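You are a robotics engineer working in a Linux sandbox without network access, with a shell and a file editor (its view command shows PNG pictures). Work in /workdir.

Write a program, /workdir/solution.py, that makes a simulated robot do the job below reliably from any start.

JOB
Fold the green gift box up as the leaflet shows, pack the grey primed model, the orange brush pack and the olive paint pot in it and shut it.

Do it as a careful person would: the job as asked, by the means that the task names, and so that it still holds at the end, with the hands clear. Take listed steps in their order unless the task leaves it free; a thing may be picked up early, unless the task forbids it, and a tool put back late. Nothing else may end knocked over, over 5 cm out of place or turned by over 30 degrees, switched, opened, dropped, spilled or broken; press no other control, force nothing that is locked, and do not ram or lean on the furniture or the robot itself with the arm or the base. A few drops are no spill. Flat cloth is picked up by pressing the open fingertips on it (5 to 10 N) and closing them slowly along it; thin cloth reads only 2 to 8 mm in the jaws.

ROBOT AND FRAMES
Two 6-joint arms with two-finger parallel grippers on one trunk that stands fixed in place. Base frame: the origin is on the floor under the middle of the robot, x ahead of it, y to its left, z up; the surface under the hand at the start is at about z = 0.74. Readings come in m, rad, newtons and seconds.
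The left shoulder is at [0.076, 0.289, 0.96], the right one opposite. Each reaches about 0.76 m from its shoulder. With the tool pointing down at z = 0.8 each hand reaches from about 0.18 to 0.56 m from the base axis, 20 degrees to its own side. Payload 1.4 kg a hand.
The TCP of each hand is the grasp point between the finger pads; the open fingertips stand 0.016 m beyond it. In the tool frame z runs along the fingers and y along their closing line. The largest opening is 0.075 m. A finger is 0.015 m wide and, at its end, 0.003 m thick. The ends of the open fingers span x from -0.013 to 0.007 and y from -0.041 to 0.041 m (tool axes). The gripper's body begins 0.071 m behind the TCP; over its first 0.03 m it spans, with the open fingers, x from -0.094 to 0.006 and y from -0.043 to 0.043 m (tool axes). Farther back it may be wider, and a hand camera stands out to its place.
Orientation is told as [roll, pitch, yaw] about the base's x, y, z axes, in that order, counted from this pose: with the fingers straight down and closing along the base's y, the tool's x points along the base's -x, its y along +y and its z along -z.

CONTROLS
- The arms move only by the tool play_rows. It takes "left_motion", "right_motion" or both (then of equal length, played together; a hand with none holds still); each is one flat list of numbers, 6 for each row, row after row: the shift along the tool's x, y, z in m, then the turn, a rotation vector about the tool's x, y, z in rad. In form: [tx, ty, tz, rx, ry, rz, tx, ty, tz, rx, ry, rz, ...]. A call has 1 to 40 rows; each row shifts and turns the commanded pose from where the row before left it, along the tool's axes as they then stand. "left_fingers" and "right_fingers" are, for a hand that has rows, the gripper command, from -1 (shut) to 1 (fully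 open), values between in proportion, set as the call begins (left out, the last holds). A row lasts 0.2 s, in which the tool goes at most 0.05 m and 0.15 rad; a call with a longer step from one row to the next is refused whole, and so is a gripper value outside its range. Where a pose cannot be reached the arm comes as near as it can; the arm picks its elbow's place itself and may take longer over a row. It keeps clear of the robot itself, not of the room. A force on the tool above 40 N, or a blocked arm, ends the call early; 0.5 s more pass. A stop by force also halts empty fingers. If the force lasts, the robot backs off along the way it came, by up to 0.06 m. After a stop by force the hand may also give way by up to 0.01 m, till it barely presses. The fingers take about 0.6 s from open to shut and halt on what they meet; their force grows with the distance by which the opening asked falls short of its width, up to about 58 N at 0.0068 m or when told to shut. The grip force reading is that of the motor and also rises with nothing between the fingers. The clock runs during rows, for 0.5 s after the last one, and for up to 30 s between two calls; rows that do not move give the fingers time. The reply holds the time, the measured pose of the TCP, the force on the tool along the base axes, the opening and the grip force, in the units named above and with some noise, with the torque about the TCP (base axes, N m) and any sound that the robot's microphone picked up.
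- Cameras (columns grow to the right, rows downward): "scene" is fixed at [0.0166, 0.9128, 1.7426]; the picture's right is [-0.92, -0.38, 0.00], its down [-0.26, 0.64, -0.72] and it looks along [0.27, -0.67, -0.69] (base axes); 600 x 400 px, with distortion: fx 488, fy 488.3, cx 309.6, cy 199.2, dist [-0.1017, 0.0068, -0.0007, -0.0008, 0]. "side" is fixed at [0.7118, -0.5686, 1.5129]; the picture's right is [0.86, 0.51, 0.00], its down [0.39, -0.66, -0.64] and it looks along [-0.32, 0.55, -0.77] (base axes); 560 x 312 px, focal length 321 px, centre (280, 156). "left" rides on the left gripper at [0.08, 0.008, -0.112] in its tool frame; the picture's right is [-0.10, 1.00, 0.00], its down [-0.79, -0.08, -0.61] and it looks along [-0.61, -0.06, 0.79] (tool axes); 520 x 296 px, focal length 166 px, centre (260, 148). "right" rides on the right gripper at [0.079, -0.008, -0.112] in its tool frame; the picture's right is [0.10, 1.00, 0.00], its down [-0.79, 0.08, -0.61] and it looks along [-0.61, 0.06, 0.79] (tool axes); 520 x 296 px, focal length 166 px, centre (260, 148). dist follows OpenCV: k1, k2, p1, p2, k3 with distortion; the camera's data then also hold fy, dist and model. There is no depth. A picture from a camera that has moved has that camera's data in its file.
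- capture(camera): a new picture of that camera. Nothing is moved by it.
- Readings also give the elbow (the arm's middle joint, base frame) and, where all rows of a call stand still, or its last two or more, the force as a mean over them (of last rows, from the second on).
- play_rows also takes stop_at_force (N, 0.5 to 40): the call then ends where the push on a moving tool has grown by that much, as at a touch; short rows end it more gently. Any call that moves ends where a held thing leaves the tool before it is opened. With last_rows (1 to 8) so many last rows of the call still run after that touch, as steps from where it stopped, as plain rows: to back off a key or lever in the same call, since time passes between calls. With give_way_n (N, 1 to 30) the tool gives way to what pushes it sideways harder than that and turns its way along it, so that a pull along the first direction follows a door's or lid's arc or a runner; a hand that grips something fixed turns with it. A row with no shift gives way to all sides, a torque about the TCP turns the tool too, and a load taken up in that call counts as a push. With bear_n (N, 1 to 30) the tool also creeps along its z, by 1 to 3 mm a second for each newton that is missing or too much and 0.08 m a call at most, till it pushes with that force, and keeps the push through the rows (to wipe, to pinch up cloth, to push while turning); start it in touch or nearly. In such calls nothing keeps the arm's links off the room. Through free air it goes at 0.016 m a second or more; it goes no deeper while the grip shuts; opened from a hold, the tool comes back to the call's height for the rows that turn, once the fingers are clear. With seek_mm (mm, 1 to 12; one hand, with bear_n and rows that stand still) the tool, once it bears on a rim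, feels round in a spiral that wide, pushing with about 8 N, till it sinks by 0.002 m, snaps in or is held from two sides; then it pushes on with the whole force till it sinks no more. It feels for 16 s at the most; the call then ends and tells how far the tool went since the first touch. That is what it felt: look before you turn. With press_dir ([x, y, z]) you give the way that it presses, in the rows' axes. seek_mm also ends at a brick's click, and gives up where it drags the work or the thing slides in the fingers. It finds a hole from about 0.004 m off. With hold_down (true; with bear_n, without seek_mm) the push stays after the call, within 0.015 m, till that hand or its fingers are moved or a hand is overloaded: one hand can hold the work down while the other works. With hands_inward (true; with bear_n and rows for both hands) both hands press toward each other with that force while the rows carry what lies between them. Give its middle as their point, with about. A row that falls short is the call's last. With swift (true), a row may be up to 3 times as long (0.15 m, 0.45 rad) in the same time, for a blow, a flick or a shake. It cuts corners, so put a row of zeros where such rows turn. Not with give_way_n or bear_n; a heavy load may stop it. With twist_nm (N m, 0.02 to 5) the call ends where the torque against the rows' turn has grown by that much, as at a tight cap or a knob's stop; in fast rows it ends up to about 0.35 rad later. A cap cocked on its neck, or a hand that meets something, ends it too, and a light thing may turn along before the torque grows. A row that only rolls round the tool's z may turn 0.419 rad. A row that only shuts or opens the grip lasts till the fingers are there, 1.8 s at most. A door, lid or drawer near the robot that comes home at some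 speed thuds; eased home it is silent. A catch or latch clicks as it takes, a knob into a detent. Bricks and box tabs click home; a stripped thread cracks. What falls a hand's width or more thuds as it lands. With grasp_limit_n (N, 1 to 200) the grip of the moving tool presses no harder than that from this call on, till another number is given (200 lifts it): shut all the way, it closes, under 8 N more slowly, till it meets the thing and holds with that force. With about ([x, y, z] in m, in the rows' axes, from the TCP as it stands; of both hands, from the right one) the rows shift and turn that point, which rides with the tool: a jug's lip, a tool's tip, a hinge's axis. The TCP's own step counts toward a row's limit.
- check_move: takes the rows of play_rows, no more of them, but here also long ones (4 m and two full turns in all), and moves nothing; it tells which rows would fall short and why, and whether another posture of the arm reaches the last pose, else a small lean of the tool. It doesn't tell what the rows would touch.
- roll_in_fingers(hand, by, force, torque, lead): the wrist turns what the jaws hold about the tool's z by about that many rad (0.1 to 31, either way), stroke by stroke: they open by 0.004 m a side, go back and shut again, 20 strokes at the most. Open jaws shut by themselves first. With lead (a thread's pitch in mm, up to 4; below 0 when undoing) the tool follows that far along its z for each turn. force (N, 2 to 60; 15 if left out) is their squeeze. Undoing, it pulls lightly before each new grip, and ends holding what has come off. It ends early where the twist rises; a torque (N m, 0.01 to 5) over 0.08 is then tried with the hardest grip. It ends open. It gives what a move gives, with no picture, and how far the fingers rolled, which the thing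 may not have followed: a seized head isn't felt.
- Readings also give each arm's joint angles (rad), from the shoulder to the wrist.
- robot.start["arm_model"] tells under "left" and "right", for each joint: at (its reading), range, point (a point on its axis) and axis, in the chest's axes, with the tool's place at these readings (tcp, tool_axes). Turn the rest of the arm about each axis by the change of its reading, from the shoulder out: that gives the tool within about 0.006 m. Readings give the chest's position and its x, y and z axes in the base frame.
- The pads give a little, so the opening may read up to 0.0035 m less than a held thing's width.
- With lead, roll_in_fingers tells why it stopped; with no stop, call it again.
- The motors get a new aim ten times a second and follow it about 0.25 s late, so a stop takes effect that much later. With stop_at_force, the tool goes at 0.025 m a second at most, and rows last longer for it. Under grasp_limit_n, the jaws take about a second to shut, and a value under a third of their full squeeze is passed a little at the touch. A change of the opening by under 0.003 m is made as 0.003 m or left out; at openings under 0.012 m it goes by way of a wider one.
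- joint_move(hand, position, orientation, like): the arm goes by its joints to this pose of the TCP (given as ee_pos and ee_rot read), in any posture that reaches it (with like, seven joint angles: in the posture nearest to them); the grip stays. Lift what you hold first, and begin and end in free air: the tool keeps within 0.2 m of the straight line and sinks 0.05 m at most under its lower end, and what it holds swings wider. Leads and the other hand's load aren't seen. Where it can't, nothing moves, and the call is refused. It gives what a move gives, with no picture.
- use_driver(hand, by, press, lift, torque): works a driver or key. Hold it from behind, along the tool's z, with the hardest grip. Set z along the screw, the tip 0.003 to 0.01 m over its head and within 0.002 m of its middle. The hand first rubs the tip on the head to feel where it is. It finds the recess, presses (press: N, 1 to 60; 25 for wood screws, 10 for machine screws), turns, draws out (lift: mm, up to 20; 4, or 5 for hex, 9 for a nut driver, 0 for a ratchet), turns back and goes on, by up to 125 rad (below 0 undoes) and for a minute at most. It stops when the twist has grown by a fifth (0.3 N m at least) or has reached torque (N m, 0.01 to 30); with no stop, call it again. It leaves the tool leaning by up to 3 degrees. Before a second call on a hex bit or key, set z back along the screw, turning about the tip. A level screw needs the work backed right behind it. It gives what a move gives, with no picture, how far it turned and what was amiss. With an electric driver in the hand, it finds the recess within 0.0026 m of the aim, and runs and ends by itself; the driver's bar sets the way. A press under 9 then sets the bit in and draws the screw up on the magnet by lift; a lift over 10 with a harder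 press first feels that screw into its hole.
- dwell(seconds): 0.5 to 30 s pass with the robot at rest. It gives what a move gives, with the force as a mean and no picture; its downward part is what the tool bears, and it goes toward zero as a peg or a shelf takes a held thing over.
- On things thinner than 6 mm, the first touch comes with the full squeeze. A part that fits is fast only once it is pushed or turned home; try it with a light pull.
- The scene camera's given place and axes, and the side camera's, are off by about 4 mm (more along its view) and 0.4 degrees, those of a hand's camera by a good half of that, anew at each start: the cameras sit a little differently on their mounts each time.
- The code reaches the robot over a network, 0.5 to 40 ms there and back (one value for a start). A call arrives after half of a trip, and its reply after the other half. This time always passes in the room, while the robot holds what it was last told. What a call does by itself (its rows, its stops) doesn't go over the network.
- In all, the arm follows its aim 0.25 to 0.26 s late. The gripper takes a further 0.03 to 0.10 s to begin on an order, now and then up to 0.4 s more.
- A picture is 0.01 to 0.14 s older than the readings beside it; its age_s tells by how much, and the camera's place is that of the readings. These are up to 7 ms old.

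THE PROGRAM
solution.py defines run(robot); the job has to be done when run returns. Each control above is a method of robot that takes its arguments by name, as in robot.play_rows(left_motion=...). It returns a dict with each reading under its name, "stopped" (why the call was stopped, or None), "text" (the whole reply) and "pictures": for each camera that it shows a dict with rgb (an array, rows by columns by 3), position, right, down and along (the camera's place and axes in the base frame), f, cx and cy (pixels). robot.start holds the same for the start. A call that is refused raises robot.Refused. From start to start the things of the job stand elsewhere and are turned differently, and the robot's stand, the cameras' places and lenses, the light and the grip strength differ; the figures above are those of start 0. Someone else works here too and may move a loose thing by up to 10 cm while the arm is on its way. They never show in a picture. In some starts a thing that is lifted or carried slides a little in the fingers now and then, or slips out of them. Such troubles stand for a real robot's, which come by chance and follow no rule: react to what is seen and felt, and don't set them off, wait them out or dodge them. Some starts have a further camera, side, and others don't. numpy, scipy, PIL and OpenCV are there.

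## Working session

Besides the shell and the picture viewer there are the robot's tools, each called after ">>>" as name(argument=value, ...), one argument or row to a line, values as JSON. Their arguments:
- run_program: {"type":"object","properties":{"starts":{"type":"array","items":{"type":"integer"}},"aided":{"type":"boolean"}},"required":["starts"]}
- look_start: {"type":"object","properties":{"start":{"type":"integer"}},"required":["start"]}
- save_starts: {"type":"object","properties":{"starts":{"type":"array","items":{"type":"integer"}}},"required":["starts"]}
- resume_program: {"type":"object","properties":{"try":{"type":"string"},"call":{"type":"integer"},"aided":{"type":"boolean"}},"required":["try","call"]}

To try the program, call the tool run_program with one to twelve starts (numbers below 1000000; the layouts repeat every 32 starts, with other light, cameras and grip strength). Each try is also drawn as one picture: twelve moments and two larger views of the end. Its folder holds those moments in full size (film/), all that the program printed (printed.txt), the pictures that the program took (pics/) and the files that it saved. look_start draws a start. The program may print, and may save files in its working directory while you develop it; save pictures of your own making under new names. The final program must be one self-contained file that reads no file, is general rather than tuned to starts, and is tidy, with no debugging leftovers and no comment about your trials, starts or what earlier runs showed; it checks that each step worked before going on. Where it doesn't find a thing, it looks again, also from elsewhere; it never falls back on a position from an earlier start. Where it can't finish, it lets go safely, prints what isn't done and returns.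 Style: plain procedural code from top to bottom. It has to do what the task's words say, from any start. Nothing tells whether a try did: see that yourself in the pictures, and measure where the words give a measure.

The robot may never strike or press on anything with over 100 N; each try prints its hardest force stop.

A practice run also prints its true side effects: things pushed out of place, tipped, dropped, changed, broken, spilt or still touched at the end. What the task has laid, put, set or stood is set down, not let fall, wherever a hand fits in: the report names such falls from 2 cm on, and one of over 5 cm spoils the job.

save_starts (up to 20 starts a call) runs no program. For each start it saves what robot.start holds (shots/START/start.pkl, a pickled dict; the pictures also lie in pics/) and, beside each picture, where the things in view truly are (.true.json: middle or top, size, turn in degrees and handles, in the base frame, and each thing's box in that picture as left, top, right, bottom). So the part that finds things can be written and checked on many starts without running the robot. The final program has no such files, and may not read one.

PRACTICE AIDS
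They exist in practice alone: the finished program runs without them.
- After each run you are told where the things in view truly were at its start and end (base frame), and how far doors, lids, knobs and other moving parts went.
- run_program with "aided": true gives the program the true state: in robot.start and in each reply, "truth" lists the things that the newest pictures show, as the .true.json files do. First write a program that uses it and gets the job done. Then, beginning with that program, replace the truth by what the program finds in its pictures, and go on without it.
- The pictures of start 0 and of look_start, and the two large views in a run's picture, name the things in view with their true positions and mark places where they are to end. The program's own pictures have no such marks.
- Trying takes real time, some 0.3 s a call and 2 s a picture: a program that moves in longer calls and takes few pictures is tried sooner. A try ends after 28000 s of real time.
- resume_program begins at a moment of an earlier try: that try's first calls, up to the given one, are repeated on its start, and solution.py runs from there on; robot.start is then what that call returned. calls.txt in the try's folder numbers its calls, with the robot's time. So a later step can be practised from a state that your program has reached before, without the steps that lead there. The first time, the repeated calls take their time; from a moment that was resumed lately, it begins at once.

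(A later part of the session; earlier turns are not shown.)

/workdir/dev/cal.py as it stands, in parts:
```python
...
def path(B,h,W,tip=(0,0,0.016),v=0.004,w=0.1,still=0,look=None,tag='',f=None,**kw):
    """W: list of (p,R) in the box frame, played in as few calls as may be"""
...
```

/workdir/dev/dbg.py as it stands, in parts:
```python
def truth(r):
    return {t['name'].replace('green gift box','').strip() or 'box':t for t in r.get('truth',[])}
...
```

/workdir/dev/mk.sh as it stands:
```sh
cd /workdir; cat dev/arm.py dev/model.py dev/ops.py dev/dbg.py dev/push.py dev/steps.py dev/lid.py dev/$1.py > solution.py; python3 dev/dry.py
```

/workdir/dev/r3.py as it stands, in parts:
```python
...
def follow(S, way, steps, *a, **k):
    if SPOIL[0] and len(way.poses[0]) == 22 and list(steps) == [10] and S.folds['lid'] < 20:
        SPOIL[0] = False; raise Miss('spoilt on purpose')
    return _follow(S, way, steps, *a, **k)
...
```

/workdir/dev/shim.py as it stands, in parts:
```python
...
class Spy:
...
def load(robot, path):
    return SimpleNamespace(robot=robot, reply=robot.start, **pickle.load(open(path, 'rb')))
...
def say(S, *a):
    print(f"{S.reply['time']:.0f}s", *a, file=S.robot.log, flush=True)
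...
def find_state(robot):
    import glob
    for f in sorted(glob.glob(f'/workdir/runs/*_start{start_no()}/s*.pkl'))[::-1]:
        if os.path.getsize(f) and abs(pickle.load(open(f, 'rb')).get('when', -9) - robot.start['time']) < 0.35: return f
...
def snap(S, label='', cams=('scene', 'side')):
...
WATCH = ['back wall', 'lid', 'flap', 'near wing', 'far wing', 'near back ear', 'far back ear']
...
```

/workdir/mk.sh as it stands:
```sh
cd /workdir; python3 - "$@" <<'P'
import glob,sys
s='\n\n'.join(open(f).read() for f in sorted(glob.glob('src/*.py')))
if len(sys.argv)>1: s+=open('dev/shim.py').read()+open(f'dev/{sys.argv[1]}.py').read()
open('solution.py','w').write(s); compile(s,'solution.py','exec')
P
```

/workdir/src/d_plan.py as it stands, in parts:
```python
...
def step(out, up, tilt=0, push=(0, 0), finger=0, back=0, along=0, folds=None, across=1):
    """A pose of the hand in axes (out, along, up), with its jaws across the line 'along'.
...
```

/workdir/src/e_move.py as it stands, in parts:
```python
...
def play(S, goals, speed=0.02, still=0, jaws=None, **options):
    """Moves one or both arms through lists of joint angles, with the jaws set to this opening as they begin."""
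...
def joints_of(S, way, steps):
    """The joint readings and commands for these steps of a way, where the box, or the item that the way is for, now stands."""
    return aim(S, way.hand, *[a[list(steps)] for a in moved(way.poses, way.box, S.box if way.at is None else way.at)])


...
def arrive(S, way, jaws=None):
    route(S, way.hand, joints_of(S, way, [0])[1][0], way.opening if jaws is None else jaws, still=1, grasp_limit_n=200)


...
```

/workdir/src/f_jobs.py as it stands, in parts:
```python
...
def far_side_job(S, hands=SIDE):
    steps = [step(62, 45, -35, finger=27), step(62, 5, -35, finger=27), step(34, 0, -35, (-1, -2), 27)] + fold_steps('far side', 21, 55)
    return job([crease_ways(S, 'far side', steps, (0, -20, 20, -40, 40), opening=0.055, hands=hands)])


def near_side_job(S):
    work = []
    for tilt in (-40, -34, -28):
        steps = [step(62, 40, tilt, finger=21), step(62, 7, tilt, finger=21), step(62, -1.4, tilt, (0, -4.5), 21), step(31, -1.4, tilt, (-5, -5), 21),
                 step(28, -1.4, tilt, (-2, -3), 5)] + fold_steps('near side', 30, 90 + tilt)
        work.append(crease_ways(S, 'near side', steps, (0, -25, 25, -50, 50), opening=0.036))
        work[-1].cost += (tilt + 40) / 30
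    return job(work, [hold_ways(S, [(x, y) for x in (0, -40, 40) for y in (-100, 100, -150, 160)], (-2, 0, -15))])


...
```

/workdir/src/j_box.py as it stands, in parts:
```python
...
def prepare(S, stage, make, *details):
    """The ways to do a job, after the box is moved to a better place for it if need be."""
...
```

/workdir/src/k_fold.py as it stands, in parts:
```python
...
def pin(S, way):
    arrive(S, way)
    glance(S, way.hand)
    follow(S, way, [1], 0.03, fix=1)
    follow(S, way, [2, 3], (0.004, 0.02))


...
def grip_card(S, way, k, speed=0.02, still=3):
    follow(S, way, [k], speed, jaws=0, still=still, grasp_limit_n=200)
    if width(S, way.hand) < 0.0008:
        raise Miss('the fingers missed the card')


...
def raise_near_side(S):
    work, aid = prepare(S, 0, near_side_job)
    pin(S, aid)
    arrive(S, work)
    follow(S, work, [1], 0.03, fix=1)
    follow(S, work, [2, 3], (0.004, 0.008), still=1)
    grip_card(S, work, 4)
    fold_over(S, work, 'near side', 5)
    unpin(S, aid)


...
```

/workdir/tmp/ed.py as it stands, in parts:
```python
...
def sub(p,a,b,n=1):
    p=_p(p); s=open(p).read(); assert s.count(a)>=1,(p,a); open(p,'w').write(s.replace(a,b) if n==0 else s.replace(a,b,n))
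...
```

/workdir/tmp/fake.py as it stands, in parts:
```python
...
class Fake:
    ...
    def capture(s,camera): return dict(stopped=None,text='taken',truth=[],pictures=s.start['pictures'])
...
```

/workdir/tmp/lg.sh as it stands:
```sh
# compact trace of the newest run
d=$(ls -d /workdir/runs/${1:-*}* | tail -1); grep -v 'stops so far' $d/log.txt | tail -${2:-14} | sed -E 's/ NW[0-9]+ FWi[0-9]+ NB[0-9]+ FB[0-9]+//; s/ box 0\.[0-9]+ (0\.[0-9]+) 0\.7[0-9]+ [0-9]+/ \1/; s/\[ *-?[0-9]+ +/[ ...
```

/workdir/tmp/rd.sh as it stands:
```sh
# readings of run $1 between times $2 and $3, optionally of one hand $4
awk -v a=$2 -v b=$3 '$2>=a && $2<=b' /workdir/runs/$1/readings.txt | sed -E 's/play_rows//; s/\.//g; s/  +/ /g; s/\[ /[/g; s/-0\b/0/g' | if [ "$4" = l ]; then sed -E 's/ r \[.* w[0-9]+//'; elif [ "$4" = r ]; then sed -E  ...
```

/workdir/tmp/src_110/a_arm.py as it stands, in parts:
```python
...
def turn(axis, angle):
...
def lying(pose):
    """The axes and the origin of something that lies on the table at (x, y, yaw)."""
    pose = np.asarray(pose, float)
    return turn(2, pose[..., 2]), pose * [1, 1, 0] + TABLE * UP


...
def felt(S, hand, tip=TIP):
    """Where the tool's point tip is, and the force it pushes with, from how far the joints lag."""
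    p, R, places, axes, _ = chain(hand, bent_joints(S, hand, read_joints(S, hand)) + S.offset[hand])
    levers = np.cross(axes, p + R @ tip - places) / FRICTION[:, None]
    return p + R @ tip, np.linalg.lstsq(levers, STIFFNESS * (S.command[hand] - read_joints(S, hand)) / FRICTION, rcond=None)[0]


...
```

```bash
cd /workdir && cat tmp/lib.py; sh tmp/lg.sh 111_start8 40
```

```text
import glob,pickle,sys,time,os
exec('\n\n'.join(open(f).read() for f in sorted(glob.glob('/workdir/src/*.py'))))
np.set_printoptions(precision=3,suppress=True,linewidth=200)
from PIL import Image
def rundir(n): return sorted(glob.glob(f'/workdir/runs/{n:03d}*' if isinstance(n,int) else f'/workdir/runs/{n}*'))[0]
def recs(n): return [pickle.load(open(f,'rb')) for f in sorted(glob.glob(rundir(n)+'/views/*.pkl'))]
def state_of(r):
    S=SimpleNamespace(white=dict(r['white']),offset=dict(r['offset']),mount=dict(r['mount']),given_mount=r['given'],box=r['box'],folds=dict(r['folds']),creased=set(r['creased']),command=r['command'],reply=r['reply'],items={},packed={})
    return S
def view_of(S,r):
    S.command=r['command']; S.robot=SimpleNamespace(capture=lambda camera:r['shot']); return take_view(S,r['hand'])
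def sheet(ims,cols,name='/workdir/tmp/a.png',scale=1):
    h,w=ims[0].shape[:2]; o=np.zeros((h*((len(ims)-1)//cols+1),w*cols,3),np.uint8)
    for k,im in enumerate(ims):
        im=np.clip(im,0,255); o[k//cols*h:k//cols*h+h,k%cols*w:k%cols*w+w]=im if im.ndim==3 else im[...,None]
    if scale!=1: o=cv2.resize(o,None,fx=scale,fy=scale,interpolation=cv2.INTER_AREA if scale<1 else cv2.INTER_CUBIC)
    Image.fromarray(o).save(name)
def true_box(r):
    t=r['truth']['box']; return np.r_[t['centre'][:2],np.radians(t['yaw'])]
def draw(view,box,folds,reach=3):
    im=np.clip(view.rgb,0,255).astype(np.uint8).copy(); im=cv2.resize(im,None,fx=2,fy=2,interpolation=cv2.INTER_CUBIC)
    e=expected_edges(view,frames(box,folds)); o=edge_offsets(view,e,reach)
    for uv,d in zip(e.uv,o): cv2.circle(im,tuple(np.int32((uv*2+0.5)*16)),16,(255,0,0) if np.isnan(d) else (255,255,0) if abs(d)>1 else (0,0,255),-1,shift=4)
    return im
def surveyed(n):
    R=recs(n)[:12]; S=state_of(R[0]); S.white={}
    V=[view_of(S,r) for r in R]
    box=search_box(V[:2]+V[3::5],S.folds,np.array([0.47,0.17,0]),(0.2,0.3,np.pi),0.025)
    seen=[s for s in (sight_blank(S,v,box) for v in V) if s]
    for s in seen: s.box=box
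    calibrate(S,[seen])
    for v in V: place_camera(S,v)
    S.truth=R[-1]['truth']
    return S,V
TN={'model':'grey primed model','brush pack':'orange brush pack','paint pot':'olive paint pot'}
def gauge(S,tb,t):
    """true item -> calibrated frame via the box"""
    a=S.box[2]-tb[2]; return np.r_[S.box[:2]+turn(2,a)[:2,:2]@(np.array(t['centre'][:2])-tb[:2]),np.radians(t['yaw'])+a]
def item_error(S,tb,truth,n,pose):
    t=gauge(S,tb,truth[TN[n]]); t[2]-=np.pi/2*(n=='model'); d=(pose[:2]-t[:2])@turn(2,t[2] if n!='paint pot' else 0)[:2,:2]*1e3
    a=np.degrees(wrap(pose[2]-t[2])); return d.round().astype(int),round(a if n=='model' else (a+90)%180-90) if n!='paint pot' else 0
import json
EDGE={**{s:0.2 for s in (11,16)},**{s:0.235 for s in (2,6,7,9,14,21,22,23,24,26,28,30,31)},**{s:0.285 for s in (0,1,4,5,10,12,13,27,29)},**{s:0.34 for s in (3,8,15,17,18,19,20,25)}}
def layout(s):
    T={}
    for f in glob.glob(f'/workdir/shots/{s}/pics/*.true.json'):
        d=json.load(open(f)); T.update({t['name']:t for t in (d if isinstance(d,list) else d['things'])})
    st=pickle.load(open(f'/workdir/shots/{s}/start.pkl','rb')); S=begin(SimpleNamespace(start=st)); S.edge=EDGE[s]; S.tall=np.ones_like(S.low)
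    P=lambda t:np.r_[t['centre'][:2],np.radians(t['yaw'])]
    S.box=P(T['green gift box'])
    for n,t in TN.items():
        p=P(T[t])
        if n=='model': p[2]-=np.pi/2; p[:2]-=0.016*np.array([np.cos(p[2]),np.sin(p[2])])
        S.items[n]=p
    S.T=T
    return S
SHORT={'near side':'NS','far side':'FS','near front ear':'NF','far front ear':'FF','near back ear':'NB','far back ear':'FB','front wall':'FW','wall top':'WT','inner wall':'IW','back wall':'BW','lid':'LID','near wing':'NW','far wing':'FWi','flap':'FL'}
def tname(n): return n.replace('near','left').replace('far','right').replace('wing','lid wing').replace('flap','lid flap')
def true_folds(r): return {'roll':0,**{n:r['truth'].get(tname(n),{}).get('now',r['folds'][n]) for n in HINGES}}
def looks(n):
    """groups of consecutive views taken with the same guess"""
    R=recs(n); G=[]
    for r in R:
        if G and np.array_equal(G[-1][-1]['box'],r['box']) and G[-1][-1]['folds']==r['folds'] and r['shot']['pictures'][r['hand']]['position'][2]>0.97 and G[-1][-1]['shot']['pictures'][G[-1][-1]['hand']]['position'][2]>0.97: G[-1].append(r)
        else: G.append([r])
    return [g for g in G if len(g) in (2,4,6) and g[0]['hand']!=g[-1]['hand']]
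def errs(S,fit,r):
    T=true_folds(r); return ' '.join(f"{SHORT[n]}{fit.folds[n]-T[n]:+.0f}" for n in HINGES if n in S.creased and abs(fit.folds[n]-T[n])>3)
def state(n,name,t=None):
    S=SimpleNamespace(**pickle.load(open(rundir(n)+f'/{name}.pkl','rb'))); S.reply=recs(n)[-1]['reply']; return S
def at(n,t): return min(recs(n),key=lambda r:abs(r['reply']['time']-t))
def item_marks(im,v,name,p,k=2):
    it=ITEMS[name]; P=carried(it.rim,p); o=it.outward@lying(p)[0].T; P=P+UP*np.where(((v.position-P)*o).sum(-1)>0,*it.rims)[:,None]
    for uv in pixels(v,P): cv2.circle(im,tuple(np.int32((uv+.5)*k)),2,(255,0,255),-1)
    return im
def why(S,ways,box,hand,things=(),top=3):
    points,R,tips,forces=poses=moved(ways.poses,ways.box,box)
    true=backward(hand, points - apply(R, tips), R); joints=np.stack(aim(S,hand,*poses),1)
    lag=length(np.diff(forward(hand,joints)[0],axis=1))[:,0]; jr=joint_room(joints).min(1)/0.15
    joints[:,0]=true; sh=balls(hand,joints,ways.opening); bulk=sh[:,0,:,FINGER_BALLS:]
    T={'joint':jr,'lag':(0.108-lag)/0.02,'body':(body_gap(hand,sh).min(1)-0.005)/0.02,'over':((bulk[...,2]-bulk[...,3]).min(-1)-TABLE-0.008)/0.012,'wall':wall_gap(S,sh[:,0])/0.01,'things':gap(sh[:,0],np.concatenate([NOTHING,*things]))/0.01,'room':ways.room[:,None]+0*jr,
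       'backing':np.where((forces[..., 2] < -2.5) & (points[..., 2] < TABLE + 0.07), points[..., 0] - S.edge, 1)/0.025}
    tot=np.min([v.min(1) for v in T.values()],0)
    for k in np.argsort(-tot)[:top]: print(' ',hand,k,f'{tot[k]:.2f}',{n:(round(float(v[k].min()),2),int(v[k].argmin())) for n,v in T.items() if v[k].min()<0.8})
372s !! Miss stopped in row 16 (left hand): the force on the tool passed its limit at 40 N (the readings are from after the stop); the commanded pose 
372s let_go
396s look box 0.460 0.084 40 off [ 4.4 -4.7 -0.5] NS=11 FS=69
396s raise_near_side
396s best_place 0.77 [0.471 0.085 0.456]
396s move_box [0.471 0.085 0.456]
396s slide [0.471 0.085 0.456]
405s glance 85/90 [0.9 1.4 0.2]
412s glance 104/109 [ 0.5 0.3 -0. ]
430s look box 0.468 0.084 30 off [ 2.6 -3.6 -0.3] NS=11 FS=68
430s slide [0.471 0.085 0.456]
435s glance 72/78 [ 1. 1. -0.2]
442s glance 75/81 [-0.1 1.6 -0. ]
459s look box 0.470 0.083 28 off [ 2.9 -4.5 -0.8] NS=11 FS=68
463s prepare l69:0.80 r249:0.78
467s glance 99/105 [-0.3 -0.7 -0. ]
 >> play_rows 480.2 stopped in row 17 (left hand): the force on the tool passed its limit at 40 N (the readings are from after the stop); the commande
480s !! Miss stopped in row 17 (left hand): the force on the tool passed its limit at 40 N (the readings are from after the stop); the commanded pose 
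480s let_go
504s look box 0.470 0.084 28 off [ 3. -4.7 -0.7] NS=11 FS=68
504s raise_near_side
508s prepare l69:0.80 r249:0.73
512s glance 93/100 [-0.8 -0.9 -0.2]
 >> play_rows 525.1 stopped in row 17 (left hand): the force on the tool passed its limit at 40 N (the readings are from after the stop); the commande
525s !! Miss stopped in row 17 (left hand): the force on the tool passed its limit at 40 N (the readings are from after the stop); the commanded pose 
525s let_go
549s look box 0.470 0.085 28 off [ 2.8 -4.7 -0.6] NS=11 FS=68
549s raise_near_side
549s best_place 0.73 [0.471 0.065 0.576]
549s move_box [0.471 0.065 0.576]
549s slide [0.471 0.065 0.576]
557s glance 73/77 [ 1.2 1.2 -0.2]
564s glance 86/91 [0. 1.9 0. ]
581s look box 0.471 0.065 32 off [ 2.9 -4.7 -1. ] NS=11 FS=69
585s prepare l41:0.72 r247:0.80
589s glance 109/112 [-0.4 -0.6 -0. ]
 >> play_rows 602.0 stopped in row 16 (left hand): the force on the tool passed its limit at 40 N (the readings are from after the stop); the commande
602s !! Miss stopped in row 16 (left hand): the force on the tool passed its limit at 40 N (the readings are from after the stop); the commanded pose 
602s let_go
626s look box 0.471 0.066 32 off [ 3.1 -4.2 -0.8] NS=11 FS=68
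```

```bash
cd /workdir && sh tmp/rd.sh 111_start8 463 484; for s in 8 21 12 13 16 19; do echo "== $s"; grep -E "raise_near_side|40 N|look" runs/111_start$s/log.txt | grep -v '>>' | awk '/raise_near_side/{f=1} f{print}' | head -6 | cut -c1-110; done
```

```text
243 4672 l [369 265 957] F[0 1 -1] w00 r [505 -65 820] F[-1 -1 -1] w00 
245 4682 l [369 265 957] F[1 0 0] w00 r [505 -65 774] F[5 2 0] w00 
246 4690 l [369 265 957] F[0 0 0] w00 r [504 -65 769] F[8 2 -1] w00 
247 4715 l [369 265 957] F[0 0 0] w00 r [500 -70 755] F[0 0 13] w00 
248 4747 l [365 -25 803] F[1 -3 -2] w360 r [500 -69 755] F[1 0 15] w00 
249 4756 l [365 -24 769] F[1 0 1] w360 r [500 -69 755] F[2 1 15] w00 
250 4763 l [365 -23 768] F[0 0 0] w360 r [500 -69 755] F[3 2 14] w00 
251 4802 l [367 -20 764] F[0 -1 1] w360 r [503 -66 760] F[2 0 0] w00 
252 4809 joint_move l [366 -21 763] F[0 2 0] w360 r [503 -67 760] F[0 0 0] w00 
253 4817 joint_move l [366 -20 763] F[0 0 -1] w360 r [504 -68 761] F[6 2 -1] w00 
254 4830 l [370 -20 768] F[0 1 2] w519 r [503 -67 760] F[1 0 -1] w00 
== 8
283s raise_near_side
309s !! Miss stopped in row 17 (left hand): the force on the tool passed its limit at 40 N (the readings are f
332s   look box 0.465 0.126 39 off [ 4.1 -4.3 -0.6] NS=11 FS=69
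332s raise_near_side
350s   look box 0.460 0.084 40 off [ 3.9 -5.  -0.7] NS=11 FS=68
372s !! Miss stopped in row 16 (left hand): the force on the tool passed its limit at 40 N (the readings are f
== 21
244s raise_near_side
265s !! Miss stopped in row 15 (left hand): the force on the tool passed its limit at 40 N (the readings are f
289s   look box 0.419 0.103 39 off [6.9 6.  1.3] NS=10 FS=69
289s raise_near_side
310s !! Miss stopped in row 16 (left hand): the force on the tool passed its limit at 40 N (the readings are f
332s   look box 0.423 0.104 38 off [7.4 6.3 1.1] NS=13 FS=68
== 12
317s raise_near_side
359s   look box 0.434 0.070 31 off [10.2 15.5  2.1] NS=67 FS=68
417s   look box 0.433 0.070 31 off [10.  15.2  2.3] NS=67 FS=90 FF=-19(-15) FB=-14
471s   look box 0.433 0.071 31 off [ 9.7 15.6  2.3] NS=96 FS=90 NF=-36 FF=-19(-15) NB=-34(-37) FB=-14
494s   look box 0.404 0.040 -5 off [10.5 13.2  2.5] NS=95 FS=89 NF=-36 FF=-17 NB=-34(-37) FB=-17
542s   look box 0.404 0.041 -4 off [10.2 13.5  2.7] NS=95 FS=89 NF=-36 FF=79 NB=-34(-37) FB=-14
== 13
378s raise_near_side
396s   look box 0.425 0.085 40 off [-10.3   9.8   2. ] NS=10 FS=69
417s !! Miss stopped in row 17 (left hand): the force on the tool passed its limit at 40 N (the readings are f
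440s   look box 0.426 0.084 40 off [-10.4   9.5   2.1] NS=11 FS=69
440s raise_near_side
462s !! Miss stopped in row 17 (left hand): the force on the tool passed its limit at 40 N (the readings are f
== 16
361s raise_near_side
377s   look box 0.411 0.086 33 off [ 3.1 -7.8 -1. ] NS=9 FS=69 NW=0(20)
398s !! Miss stopped in row 17 (left hand): the force on the tool passed its limit at 40 N (the readings are f
422s   look box 0.410 0.087 33 off [ 2.5 -8.3 -1. ] NS=9 FS=69 NW=0(20)
422s raise_near_side
444s !! Miss stopped in row 16 (left hand): the force on the tool passed its limit at 40 N (the readings are f
== 19
354s raise_near_side
388s   look box 0.506 0.046 36 off [-2.8 -8.3 -1.5] NS=10 FS=68
416s   look box 0.510 0.044 35 off [-2.2 -8.9 -1.4] NS=10 FS=68
438s !! Miss stopped in row 17 (left hand): the force on the tool passed its limit at 40 N (the readings are f
462s   look box 0.510 0.045 35 off [-2.6 -8.2 -1.2] NS=10 FS=68
462s raise_near_side
```

```bash
cd /workdir && cat src/a_arm.py | sed -n 1,230p
```

```text
"""Folds the green gift box as its leaflet shows, packs the model, the brush pack and the paint pot, and shuts it."""
from types import SimpleNamespace

import cv2
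import numpy as np
from scipy import ndimage
from scipy.optimize import least_squares
from scipy.spatial.transform import Rotation

TABLE = 0.74
UP = np.array([0.0, 0.0, 1.0])
DOWNWARD = np.diag([-1.0, 1, -1])
SIDE = {'left': 1.0, 'right': -1.0}
OTHER = {'left': 'right', 'right': 'left'}
NOTHING = np.zeros((0, 4))


class Miss(Exception):
    """An attempt went wrong; the step may be tried again."""


class GiveUp(Exception):
    """The job cannot be finished."""


# ---------------------------------------------------------------- geometry

def turn(axis, angle):
    angle = np.asarray(angle, float)
    M = np.zeros(angle.shape + (3, 3))
    i, j = (axis + 1) % 3, (axis + 2) % 3
    M[..., axis, axis] = 1
    M[..., i, i] = M[..., j, j] = np.cos(angle)
    M[..., j, i] = np.sin(angle)
    M[..., i, j] = -np.sin(angle)
    return M


def apply(M, v):
    return (M @ np.asarray(v, float)[..., None])[..., 0]


def inverse(M):
    return np.swapaxes(M, -1, -2)


def length(v):
    return np.linalg.norm(v, axis=-1)


def wrap(angle):
    return (angle + np.pi) % (2 * np.pi) - np.pi


def cos(degrees):
    return np.cos(np.radians(degrees))


def sin(degrees):
    return np.sin(np.radians(degrees))


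def grid(*lists):
    return [g.ravel() for g in np.meshgrid(*lists, indexing='ij')]


def lying(pose):
    """The axes and the origin of something that lies on the table at (x, y, yaw)."""
    pose = np.asarray(pose, float)
    return turn(2, pose[..., 2]), pose * [1, 1, 0] + TABLE * UP


def carried(points, pose):
    M, origin = lying(pose)
    return np.asarray(points) @ inverse(M) + origin[..., None, :]


def spheres(points, radius):
    return np.c_[points, np.full(len(points), radius)]


def gap(a, b):
    """Least distance from each set of spheres in a to all spheres in b."""
    a, b = np.float32(a), np.float32(b).reshape(-1, 4)
    square = (a[..., :3] ** 2).sum(-1)[..., None] + (b[:, :3] ** 2).sum(-1) - 2 * a[..., :3] @ b[:, :3].T
    return ((np.sqrt(np.maximum(square, 0)) - b[:, 3]).min(-1, initial=1) - a[..., 3]).min(-1)


# ---------------------------------------------------------------- the arms

LOW = np.array([-2.5, -1.536, -1.536, -1.536, -1.536, -2.059])
HIGH = np.array([2.5, 2.059, 1.483, 1.536, 1.536, 2.059])
STIFFNESS = np.array([80.0, 80, 80, 10, 10, 10])
FRICTION = np.array([0.6, 0.8, 0.8, 0.08, 0.08, 0.08])
FLEX = np.array([0, 0.0008, 0.0012, 0.010, 0.008, 0])
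LINK_WEIGHTS = np.array([1.47, 0.98, 0.47, 0.4, 0.5]) * 9.81
WRIST_TO_TCP = np.array([0.1663, 0, -0.044])
WRIST_TO_TOOL = np.array([[0, 0, 1.0], [0, 1, 0], [-1, 0, 0]])
TIP = np.array([-0.0015, 0, 0.016])
# Spheres in the tool frame (mm): x, y, z, radius, and 0 for one sphere, 1 for one on each jaw, 2 for a fixed pair.
HAND_BALLS = np.array([(2, 0, 12, 8, 1), (4, 6, -14, 9, 1), (6, 20, -58, 9, 1), (-35, 12, -25, 12, 1), (-78, 22, -56, 11, 1),
                       (-19, 40, -88, 10, 2), (-80, 31, -85, 14, 2), (-44, 0, -115, 28, 0), (-43, 0, -156, 33, 0),
                       (8, 0, -133, 10, 0), (42, 0, -124, 10, 0), (90, 0, -123, 15, 0)])
FINGER_BALLS, ARM_BALLS = 8, 7


def shoulder(hand):
    return np.array([0.06, 0.3 * SIDE[hand], 0.96])


def chain(hand, q):
    """TCP position and axes, and each joint's place and axis, for any array of joint angles."""
    R1 = turn(2, q[..., 0])
    R2 = R1 @ turn(1, q[..., 1])
    R3 = R2 @ turn(1, q[..., 2])
    R4 = R3 @ turn(1, q[..., 3])
    R5 = R4 @ turn(2, q[..., 4])
    R6 = R5 @ turn(0, q[..., 5])
    p2 = shoulder(hand) + R1 @ [0.02, 0, 0]
    p3 = p2 + R2 @ [0, 0, 0.264]
    p4 = p3 + R3 @ [0.245, 0, 0.06]
    p5 = p4 + R4 @ [0.074, 0, 0]
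    places = np.stack([shoulder(hand) + 0 * p2, p2, p3, p4, p5, p5], -2)
    axes = np.stack([R1[..., 2], R1[..., 1], R1[..., 1], R1[..., 1], R4[..., 2], R6[..., 0]], -2)
    return p5 + R6 @ WRIST_TO_TCP, R6 @ WRIST_TO_TOOL, places, axes, (R3, R4, R5)


def forward(hand, q):
    return chain(hand, q)[:2]


def backward(hand, p, R):
    """Joint angles for a pose of the TCP."""
    R6 = R @ WRIST_TO_TOOL.T
    w = p - R6 @ WRIST_TO_TCP - shoulder(hand)
    q1 = np.arctan2(w[..., 1], w[..., 0])
    M = turn(2, -q1) @ R6
    q5 = np.arcsin(np.clip(M[..., 1, 0], -1, 1))
    pitch = np.arctan2(-M[..., 2, 0], M[..., 0, 0])
    N = inverse(turn(1, pitch) @ turn(2, q5)) @ M
    x = np.hypot(w[..., 0], w[..., 1]) - 0.02 - 0.074 * np.cos(pitch)
    z = w[..., 2] + 0.074 * np.sin(pitch)
    upper, fore = 0.264, np.hypot(0.245, 0.06)
    bend = np.arccos(np.clip((x * x + z * z - upper ** 2 - fore ** 2) / (2 * upper * fore), -1, 1))
    q2 = np.arctan2(x, z) - np.arctan2(fore * np.sin(bend), upper + fore * np.cos(bend))
    q3 = bend - np.arctan2(0.245, 0.06)
    return np.stack([q1, q2, q3, pitch - q2 - q3, q5, np.arctan2(N[..., 2, 1], N[..., 1, 1])], -1)


def joint_room(q):
    """Distance (rad) to the nearest joint limit or to the stretched elbow."""
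    return np.minimum(np.minimum(q - LOW, HIGH - q).min(-1), 0.5 * (q[..., 2] + 1.1))


def sag(R, places, axes):
    """Angles by which the joints give under the arm's own weight, unseen by the motors."""
    centres = np.concatenate([(places[..., 1:4, :] + places[..., 2:5, :]) / 2,
                              places[..., 4:5, :] + R[..., None, :, 2] * np.array([[0.02], [0.085]])], -2)
    borne = np.triu(np.ones((6, 5)), -1) * LINK_WEIGHTS
    lever = borne @ centres - borne.sum(1)[:, None] * places
    return FLEX * (lever[..., 0] * axes[..., 1] - lever[..., 1] * axes[..., 0])


def aim(S, hand, point, R, tip, force):
    """Joint readings that put the tool's point tip at point, and the command that makes it push with force there."""
    q = backward(hand, point - apply(R, tip), R)
    _, R, places, axes, _ = chain(hand, q)
    torque = apply(np.cross(axes, point[..., None, :] - places), force)
    rest = q - S.offset[hand] - sag(R, places, axes) + FLEX * torque
    return rest, rest + torque / STIFFNESS


def read_pose(S, hand):
    roll, pitch, yaw = S.reply[hand + '_ee_rot']
    return np.array(S.reply[hand + '_ee_pos']), turn(2, yaw) @ turn(1, pitch) @ turn(0, roll) @ DOWNWARD


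def read_joints(S, hand):
    return backward(hand, *read_pose(S, hand))


def bent_joints(S, hand, q):
    """The joint readings q with what weight and load add to them, but without the joints' own offsets."""
    return q + sag(*chain(hand, q)[1:4]) - FLEX * STIFFNESS * (S.command[hand] - q)


def felt(S, hand, tip=TIP):
    """Where the tool's point tip is, and the force it pushes with, from how far the joints lag."""
    p, R, places, axes, _ = chain(hand, bent_joints(S, hand, read_joints(S, hand)) + S.offset[hand])
    levers = np.cross(axes, p + R @ tip - places) / FRICTION[:, None]
    return p + R @ tip, np.linalg.lstsq(levers, STIFFNESS * (S.command[hand] - read_joints(S, hand)) / FRICTION, rcond=None)[0]


def width(S, hand):
    return S.reply[hand + '_gripper_width']


def balls(hand, q, opening):
    """The hand and the forearm as spheres: rows of x, y, z, radius."""
    p, R, P, _, (R3, R4, R5) = chain(hand, q)
    groups = [(p, R, [(x, s * (y + 500 * opening * (kind == 1)), z, r) for x, y, z, r, kind in HAND_BALLS for s in (1, -1)[:1 + (kind > 0)]]),
              (P[..., 4, :], R5, [(0, 0, -5, 30), (0, 0, 68, 36)]), (P[..., 3, :], R4, [(15, 0, 5, 50)]),
              (P[..., 2, :], R3, [(220, 0, 60, 44), (160, 0, 57, 38), (100, 0, 50, 40), (40, 0, 50, 60)])]
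    centres = np.concatenate([origin[..., None, :] + np.array(rows)[:, :3] / 1000 @ inverse(M) for origin, M, rows in groups], -2)
    radii = np.array([row[3] / 1000 for _, _, rows in groups for row in rows])
    return np.concatenate([centres, np.broadcast_to(radii[:, None], centres.shape[:-1] + (1,))], -1)


def plate_gap(points):
    """Distance to the plate that carries the two shoulders."""
    d = np.maximum([-0.3, -0.433, 0.797] - points, points - [0.163, 0.433, 0.87])
    return length(np.maximum(d, 0)) + np.minimum(d.max(-1), 0)


def body_gap(hand, a):
    return np.minimum((plate_gap(a[..., :3]) - a[..., 3]).min(-1), gap(a[..., :-3, :], [0.07, 0.3 * SIDE[hand], 0.93, 0.07]))


def finger_gap(q, opening):
    """How far points, given in the tool frame, are outside the fingers."""
    x, y, z = q[..., 0], np.abs(q[..., 1]) - opening / 2, q[..., 2]
    return np.max([z - 0.016, x + 0.07 * z - 0.0071, (z - x - 0.025) / 1.414, (y + 0.36 * z - 0.0088) / 1.063, -y - (opening == 0), -z - 0.071], 0)


def palm_gap(q):
    """How far points, given in the tool frame, are outside the gripper's body and its camera."""
    body = (np.abs(q - np.float32([-0.044, 0, -0.086])) - np.float32([0.05, 0.043, 0.015])).max(-1)
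    return np.min([body] + [length(q - np.float32([x, y, z]) / 1000) - r / 1000 for x, y, z, r, kind in HAND_BALLS if not kind], 0)
```

```bash
cd /workdir && ls runs/111_start8 | head -30 | tr '\n' ' '; echo; cat runs/111_start8/printed.txt | tail -5 | cut -c1-300; grep -E "stops so far" runs/111_start8/log.txt | tail -2; grep -m1 '>>' runs/111_start8/log.txt; sed -n 1,3p runs/111_start8/calls.txt | cut -c1-200; grep -E "raise_|look|!!" runs/110_start7/log.txt | cut -c1-120 | head -30
```

```text
calls.txt end.pkl film film.png log.txt pics printed.txt readings.txt s0002.pkl s0026.pkl s0081.pkl s0124.pkl s0150.pkl solution.py stage0.pkl stage1.pkl stage2.pkl stage3.pkl views 
gave up fold_sides could not fold the near side box 0.471 0.066 32 off [ 3.1 -4.2 -0.8] NS=11 FS=68
  >> play_rows 309.1 stopped in row 17 (left hand): the force on the tool passed its limit at 40 N (the readings are from after the stop); the commanded pose is now the measured one
1 0.8 s joint_move
2 1.5 s joint_move
3 3.2 s play_rows
139s   look box 0.365 0.151 0 off [-14.7 -12.7  -2.7]
172s   look box 0.399 0.073 28 off [-18.5 -16.5  -2.9]
200s   look box 0.405 0.083 31 off [-18.1 -15.6  -2.6]
243s raise_far_side
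310s   look box 0.415 0.079 30 off [-17.2 -14.7  -2.5] NS=6 FS=69
310s raise_near_side
324s !! Miss the fingers missed the card ['raise_near_side:1675', 'grip_card:1618']
340s   look box 0.445 0.116 36 off [-14.5 -15.7  -3.2] NS=6 FS=68
340s raise_near_side
356s !! Miss stopped in row 7 (left hand): the held thing left the tool; the commanded pose is now the measured one ['ra
373s   look box 0.475 0.146 35 off [-11.9 -17.1  -2.7] NS=10 FS=68
373s raise_near_side
405s   look box 0.469 0.164 34 off [-11.6 -15.8  -2.5] NS=66 FS=68
427s !! Miss stopped in row 1 (left hand): the arm was blocked; the commanded pose is now the measured one ['press_side:
450s   look box 0.442 0.149 33 off [-11.4 -13.8  -3.5] NS=66 FS=77
510s   look box 0.360 0.109 30 off [-18.2 -13.   -3.5] NS=67(65) FS=77 FF=-10(-1) FB=-1
570s   look box 0.293 0.083 28 off [-14.4  -6.3  -3.2] NS=62 FS=77 FF=-3 FB=1
630s   look box 0.230 0.058 27 off [-15.3  -4.8  -3.2] NS=61(64) FS=77 FF=-3(-1) FB=1
```

```bash
cd /workdir && cat > dev/r4.py <<'EOF'
WATCH[:] = ['near side']
def run(robot):
    robot = Spy(robot); S = load(robot, find_state(robot)); S.tried = []
    work, aid = prepare(S, 0, near_side_job)
    pin(S, aid); arrive(S, work); follow(S, work, [1], 0.03, fix=1); follow(S, work, [2], 0.004, still=1)
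    a, b = joints_of(S, work, [2, 3])[1]
    try:
        for t in np.linspace(0, 1, 11)[1:]:
            play(S, {work.hand: [a + t * (b - a)]}, 0.008); snap(S, f'{t:.1f}', ('left',))
    except Miss as e: say(S, e)
    print(open('log.txt').read()[-1500:])
EOF
./mk.sh r4
```

```text
(no output)
```

>>> resume_program(
  try="111_start8",
  call=150,
  aided=true,
)

```text
start 8: the program ran to its end; ended at 314 s after 25 calls; force stops 1, the hardest at 40 N; side effects: none; picture: runs/112_start8/film.png
truly, at the start (base frame, m): green gift box middle [0.514, 0.098, 0.741], turned 15.0 degrees; grey primed model middle [0.717, -0.205, 0.757], turned -115.0 degrees; green gift box inside top [0.514, 0.099, 0.743], turned 15.0 degrees; orange brush pack middle [0.448, -0.133, 0.75], turned 1.0 degrees; olive paint pot middle [0.573, -0.126, 0.756], turned -100.0 degrees; green gift box left side middle [0.402, 0.067, 0.741], turned to 0.0 degrees (shut 90.0, open 0.0); green gift box left back ear middle [0.376, 0.164, 0.741], turned to 0.0 degrees (shut 90.0, open 0.0); green gift box left front ear middle [0.429, -0.032, 0.741], turned to -0.0 degrees (shut 90.0, open 0.0); green gift box left lid wing middle [0.359, 0.263, 0.741], turned to 0.0 degrees (shut 90.0, open 0.0); green gift box back wall middle [0.487, 0.195, 0.741], turned to -0.0 degrees (shut 90.0, open 0.0); blue box lid middle [0.536, -0.595, 0.757], turned -90.0 degrees; green gift box front wall middle [0.541, 0.0, 0.741], turned to -0.0 degrees (shut 90.0, open 0.0); green gift box lid middle [0.462, 0.288, 0.741], turned to 0.0 degrees (shut 90.0, open 0.0); green gift box wall top middle [0.548, -0.027, 0.741], turned to -0.0 degrees (shut 90.0, open 0.0); green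 gift box inner wall middle [0.555, -0.053, 0.741], turned to 0.0 degrees (shut 90.0, open 0.0); green gift box right side middle [0.626, 0.128, 0.741], turned to 0.0 degrees (shut 90.0, open 0.0)
truly, at the end (base frame, m): green gift box middle [0.461, 0.13, 0.742], turned 40.0 degrees; grey primed model middle [0.491, -0.267, 0.757], turned -126.0 degrees; green gift box inside top [0.46, 0.131, 0.743], turned 40.0 degrees; orange brush pack middle [0.441, -0.375, 0.75], turned 1.0 degrees; olive paint pot middle [0.401, -0.297, 0.756], turned -130.0 degrees; green gift box left side middle [0.372, 0.056, 0.746], turned to 10.3 degrees (shut 90.0, open 0.0); green gift box inner wall middle [0.561, 0.01, 0.742], turned to 0.0 degrees (shut 90.0, open 0.0); green gift box wall top middle [0.544, 0.031, 0.741], turned to 0.0 degrees (shut 90.0, open 0.0); green gift box front wall middle [0.526, 0.052, 0.742], turned to -0.0 degrees (shut 90.0, open 0.0); green gift box left front ear middle [0.438, -0.023, 0.746], turned to 0.0 degrees (shut 90.0, open 0.0); green gift box left back ear middle [0.308, 0.133, 0.746], turned to -0.0 degrees (shut 90.0, open 0.0); green gift box right front ear middle [0.604, 0.116, 0.764], turned to 0.0 degrees (shut 90.0, open 0.0); green gift box back wall middle [0.396, 0.208, 0.741], turned to 0.0 degrees (shut 90.0, open 0.0); green gift box right side middle [0.538, 0.195, 0.764], turned to 67.7 degrees (shut 90.0, open 0.0); green gift box left lid wing middle [0.251, 0.216, 0.742], turned to 0.0 degrees (shut 90.0, open 0.0); green gift box lid middle [0.334, 0.281, 0.741], turned to 0.0 degrees (shut 90.0, open 0.0)
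truly, parts that move: green gift box left side turns from 90 (shut) to 0 (open) degrees: 0 at the start, 0 to 53.8 on the way, 10.3 at the end; green gift box left back ear turns from 90 (shut) to 0 (open) degrees: 0 at the start, 0 to 0 on the way, -0 at the end; green gift box left front ear turns from 90 (shut) to 0 (open) degrees: -0 at the start, -0 to -0 on the way, 0 at the end; green gift box left lid wing turns from 90 (shut) to 0 (open) degrees: 0 at the start, 0 to 0 on the way, 0 at the end; green gift box back wall turns from 90 (shut) to 0 (open) degrees: -0 at the start, -1.3 to -0 on the way, 0 at the end; green gift box front wall turns from 90 (shut) to 0 (open) degrees: -0 at the start, -0 to 0.4 on the way, -0 at the end; green gift box lid turns from 90 (shut) to 0 (open) degrees: 0 at the start, 0 to 0 on the way, 0 at the end; green gift box wall top turns from 90 (shut) to 0 (open) degrees: -0 at the start, -0 to 0.1 on the way, 0 at the end
287s   prepare l41:0.80 r261:0.61
292s   glance 101/115 [-0.5 -1.2 -0.3]
308s 0.1 box 0.460 0.130 0.742 40 NS10 l [-138  -28   21] f[ 3.1 -3.3 -7.9] r [ -38 -151    3] f[ -2.2   0.2 -14.6]
309s 0.2 box 0.460 0.130 0.742 40 NS10 l [-138  -28   20] f[ 4.8 -4.1 -9.4] r [ -38 -151    3] f[ -2.2   0.2 -14.5]
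310s 0.3 box 0.460 0.130 0.742 40 NS10 l [-137  -28   20] f[ 6.3 -4.7 -9.9] r [ -38 -151    3] f[ -2.2   0.2 -14.5]
311s 0.4 box 0.460 0.130 0.742 40 NS10 l [-137  -28   20] f[  7.9  -5.7 -10.8] r [ -38 -151    3] f[ -2.2   0.2 -14.5]
311s 0.5 box 0.460 0.130 0.742 40 NS10 l [-137  -28   20] f[  9.7  -6.9 -12. ] r [ -38 -151    3] f[ -2.2   0.2 -14.5]
312s 0.6 box 0.460 0.130 0.742 40 NS10 l [-136  -28   20] f[ 11.   -7.5 -12.8] r [ -38 -151    3] f[ -2.2   0.2 -14.5]
313s 0.7 box 0.460 0.130 0.742 40 NS10 l [-136  -29   20] f[ 12.7  -8.7 -14. ] r [ -38 -151    3] f[ -2.2   0.2 -14.5]
  >> play_rows 313.8 stopped in row 1 (left hand): the force on the tool passed its limit at 40 N (the readings are from after the stop); the commanded pose is now the measured one
314s stopped in row 1 (left hand): the force on the tool passed its limit at 40 N (the readings are from after the stop); the commanded pose is now the measured one
```

```bash
cd /workdir && cat tmp/ed.py | head -20; python3 - <<'EOF'
import sys; sys.path.insert(0,'/workdir/tmp')
from ed import *
sub('f_jobs',"step(62, -1.4, tilt, (0, -4.5), 21), step(31, -1.4, tilt, (-5, -5), 21),\n                 step(28, -1.4, tilt, (-2, -3), 5)]","step(62, -1.4, tilt, (0, -3), 21), step(30, -1.4, tilt, (-4, -2.5), 21),\n                 step(28, -1.4, tilt, (-2, -3), 5)]")
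EOF
cat > dev/r4.py <<'EOF'
WATCH[:] = ['near side']
def run(robot):
    robot = Spy(robot); S = load(robot, find_state(robot)); S.tried = []
    work, aid = prepare(S, 0, near_side_job)
    pin(S, aid); arrive(S, work); follow(S, work, [1], 0.03, fix=1)
    def tell(t):
        p, f = felt(S, work.hand, work.poses[2][3]); M = turn(2, S.box[2]); S.robot.capture(camera='left')
        print(t, ((p - lying(S.box)[1]) @ M * 1e3).round(1), (f @ M).round(1), np.round(S.reply['left_contact_force']), S.robot.truth['left side']['now'])
    tell('hover'); follow(S, work, [2], 0.004, still=1); tell(0)
    a, b = joints_of(S, work, [2, 3])[1]
    try:
        for t in np.linspace(0, 1, 9)[1:]:
            play(S, {work.hand: [a + t * (b - a)]}, 0.008); tell(t)
    except Miss as e: print(e)
EOF
./mk.sh r4
```

```text
import re
def _p(p): return p if '/' in p else '/workdir/src/'+p.replace('.py','')+'.py'
def sub(p,a,b,n=1):
    p=_p(p); s=open(p).read(); assert s.count(a)>=1,(p,a); open(p,'w').write(s.replace(a,b) if n==0 else s.replace(a,b,n))
def redef(p,name,text):
    p=_p(p); s=open(p).read(); a=s.index(f'def {name}('); m=re.search(r'\n\n\n(?=\S)',s[a:]); b=a+m.start() if m else len(s.rstrip('\n'))
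    open(p,'w').write(s[:a]+text.strip('\n')+s[b:])
```

>>> resume_program(
  try="111_start8",
  call=150,
  aided=true,
)

```text
start 8: the program ran to its end; ended at 313 s after 28 calls; force stops 0; side effects: gift inner is still touched; gift left side is still touched; picture: runs/113_start8/film.png
truly, at the start (base frame, m): green gift box middle [0.514, 0.098, 0.741], turned 15.0 degrees; grey primed model middle [0.717, -0.205, 0.757], turned -115.0 degrees; green gift box inside top [0.514, 0.099, 0.743], turned 15.0 degrees; orange brush pack middle [0.448, -0.133, 0.75], turned 1.0 degrees; olive paint pot middle [0.573, -0.126, 0.756], turned -100.0 degrees; green gift box left side middle [0.402, 0.067, 0.741], turned to 0.0 degrees (shut 90.0, open 0.0); green gift box left back ear middle [0.376, 0.164, 0.741], turned to 0.0 degrees (shut 90.0, open 0.0); green gift box left front ear middle [0.429, -0.032, 0.741], turned to -0.0 degrees (shut 90.0, open 0.0); green gift box left lid wing middle [0.359, 0.263, 0.741], turned to 0.0 degrees (shut 90.0, open 0.0); green gift box back wall middle [0.487, 0.195, 0.741], turned to -0.0 degrees (shut 90.0, open 0.0); blue box lid middle [0.536, -0.595, 0.757], turned -90.0 degrees; green gift box front wall middle [0.541, 0.0, 0.741], turned to -0.0 degrees (shut 90.0, open 0.0); green gift box lid middle [0.462, 0.288, 0.741], turned to 0.0 degrees (shut 90.0, open 0.0); green gift box wall top middle [0.548, -0.027, 0.741], turned to -0.0 degrees (shut 90.0, open 0.0); green gift box inner wall middle [0.555, -0.053, 0.741], turned to 0.0 degrees (shut 90.0, open 0.0); green gift box right side middle [0.626, 0.128, 0.741], turned to 0.0 degrees (shut 90.0, open 0.0)
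truly, at the end (base frame, m): green gift box middle [0.462, 0.13, 0.742], turned 39.0 degrees; grey primed model middle [0.491, -0.267, 0.757], turned -126.0 degrees; green gift box inside top [0.461, 0.131, 0.743], turned 39.0 degrees; orange brush pack middle [0.441, -0.375, 0.75], turned 1.0 degrees; olive paint pot middle [0.401, -0.297, 0.756], turned -130.0 degrees; green gift box left side middle [0.373, 0.057, 0.75], turned to 21.2 degrees (shut 90.0, open 0.0); green gift box inner wall middle [0.561, 0.009, 0.741], turned to 0.1 degrees (shut 90.0, open 0.0); green gift box wall top middle [0.543, 0.03, 0.741], turned to -0.0 degrees (shut 90.0, open 0.0); green gift box front wall middle [0.526, 0.051, 0.741], turned to -0.0 degrees (shut 90.0, open 0.0); green gift box left front ear middle [0.438, -0.022, 0.75], turned to 0.0 degrees (shut 90.0, open 0.0); green gift box left back ear middle [0.309, 0.135, 0.75], turned to -0.0 degrees (shut 90.0, open 0.0); green gift box right front ear middle [0.605, 0.114, 0.764], turned to 0.0 degrees (shut 90.0, open 0.0); green gift box back wall middle [0.397, 0.208, 0.742], turned to -0.0 degrees (shut 90.0, open 0.0); green gift box right side middle [0.54, 0.194, 0.764], turned to 67.6 degrees (shut 90.0, open 0.0); green gift box left lid wing middle [0.253, 0.218, 0.742], turned to 0.0 degrees (shut 90.0, open 0.0); green gift box lid middle [0.337, 0.283, 0.741], turned to 0.0 degrees (shut 90.0, open 0.0)
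truly, parts that move: green gift box left side turns from 90 (shut) to 0 (open) degrees: 0 at the start, 0 to 21.2 on the way, 21.2 at the end; green gift box left back ear turns from 90 (shut) to 0 (open) degrees: 0 at the start, 0 to 0 on the way, -0 at the end; green gift box left front ear turns from 90 (shut) to 0 (open) degrees: -0 at the start, -0 to -0 on the way, 0 at the end; green gift box left lid wing turns from 90 (shut) to 0 (open) degrees: 0 at the start, 0 to 0 on the way, 0 at the end; green gift box back wall turns from 90 (shut) to 0 (open) degrees: -0 at the start, -0 to -0 on the way, -0 at the end; green gift box front wall turns from 90 (shut) to 0 (open) degrees: -0 at the start, -0 to 0.3 on the way, -0 at the end; green gift box lid turns from 90 (shut) to 0 (open) degrees: 0 at the start, 0 to 0 on the way, 0 at the end; green gift box wall top turns from 90 (shut) to 0 (open) degrees: -0 at the start, -0 to 0.1 on the way, -0 at the end
hover [-153.1  -25.     8.6] [-0.4  0.3 -0.1] [0. 0. 1.] 10.3
0 [-151.9  -21.9    3.3] [ 1.3 -2.1 -5.3] [-4.  1.  7.] 10.3
0.125 [-151.3  -21.9    3.4] [ 3.1 -3.5 -7.2] [-4. -0.  7.] 10.3
0.25 [-150.9  -22.     3.1] [ 5.  -5.  -9.1] [-7. -1.  8.] 10.3
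0.375 [-150.4  -21.9    3.1] [  6.6  -5.5 -10.4] [-9. -1.  9.] 10.3
0.5 [-139.3  -21.3    3.4] [ 4.8 -3.3 -6.9] [-4. -1.  6.] 10.3
0.625 [-136.1  -21.     3.2] [ 5.6 -3.7 -7.3] [-5. -1.  6.] 10.6
0.75 [-134.2  -21.9    3. ] [ 6.8 -4.5 -8.5] [-6. -2.  7.] 12.4
0.875 [-128.5  -22.5    3.2] [ 6.7 -3.9 -7.1] [-6. -1.  6.] 17.3
1.0 [-124.6  -23.5    3.4] [ 7.1 -3.8 -7.1] [-5. -4.  4.] 21.2
```

```bash
cd /workdir && python3 - <<'EOF'
import sys; sys.path.insert(0,'/workdir/tmp')
from ed import *
sub('k_fold',"""    follow(S, work, [2, 3], (0.004, 0.008), still=1)
    grip_card(S, work, 4)""","""    follow(S, work, [2], 0.004, still=1)
    work.poses[0][3:5, 2] = felt(S, work.hand, work.poses[2][2])[0][2]
    follow(S, work, [3], 0.008, still=1)
    grip_card(S, work, 4)""")
sub('f_jobs',"step(30, -1.4, tilt, (-4, -2.5), 21)","step(30, -1.4, tilt, (-3.5, -2), 21)")
sub('f_jobs',"step(34, 0, -35, (-1, -2), 27)","step(34, 1.5, -35, (-1, -1.5), 27)")
EOF
sed -i 's/; tell(0)$/; tell(0); work.poses[0][3:5, 2] = felt(S, work.hand, work.poses[2][2])[0][2]/' dev/r4.py; ./mk.sh r4
```

```text
(no output)
```

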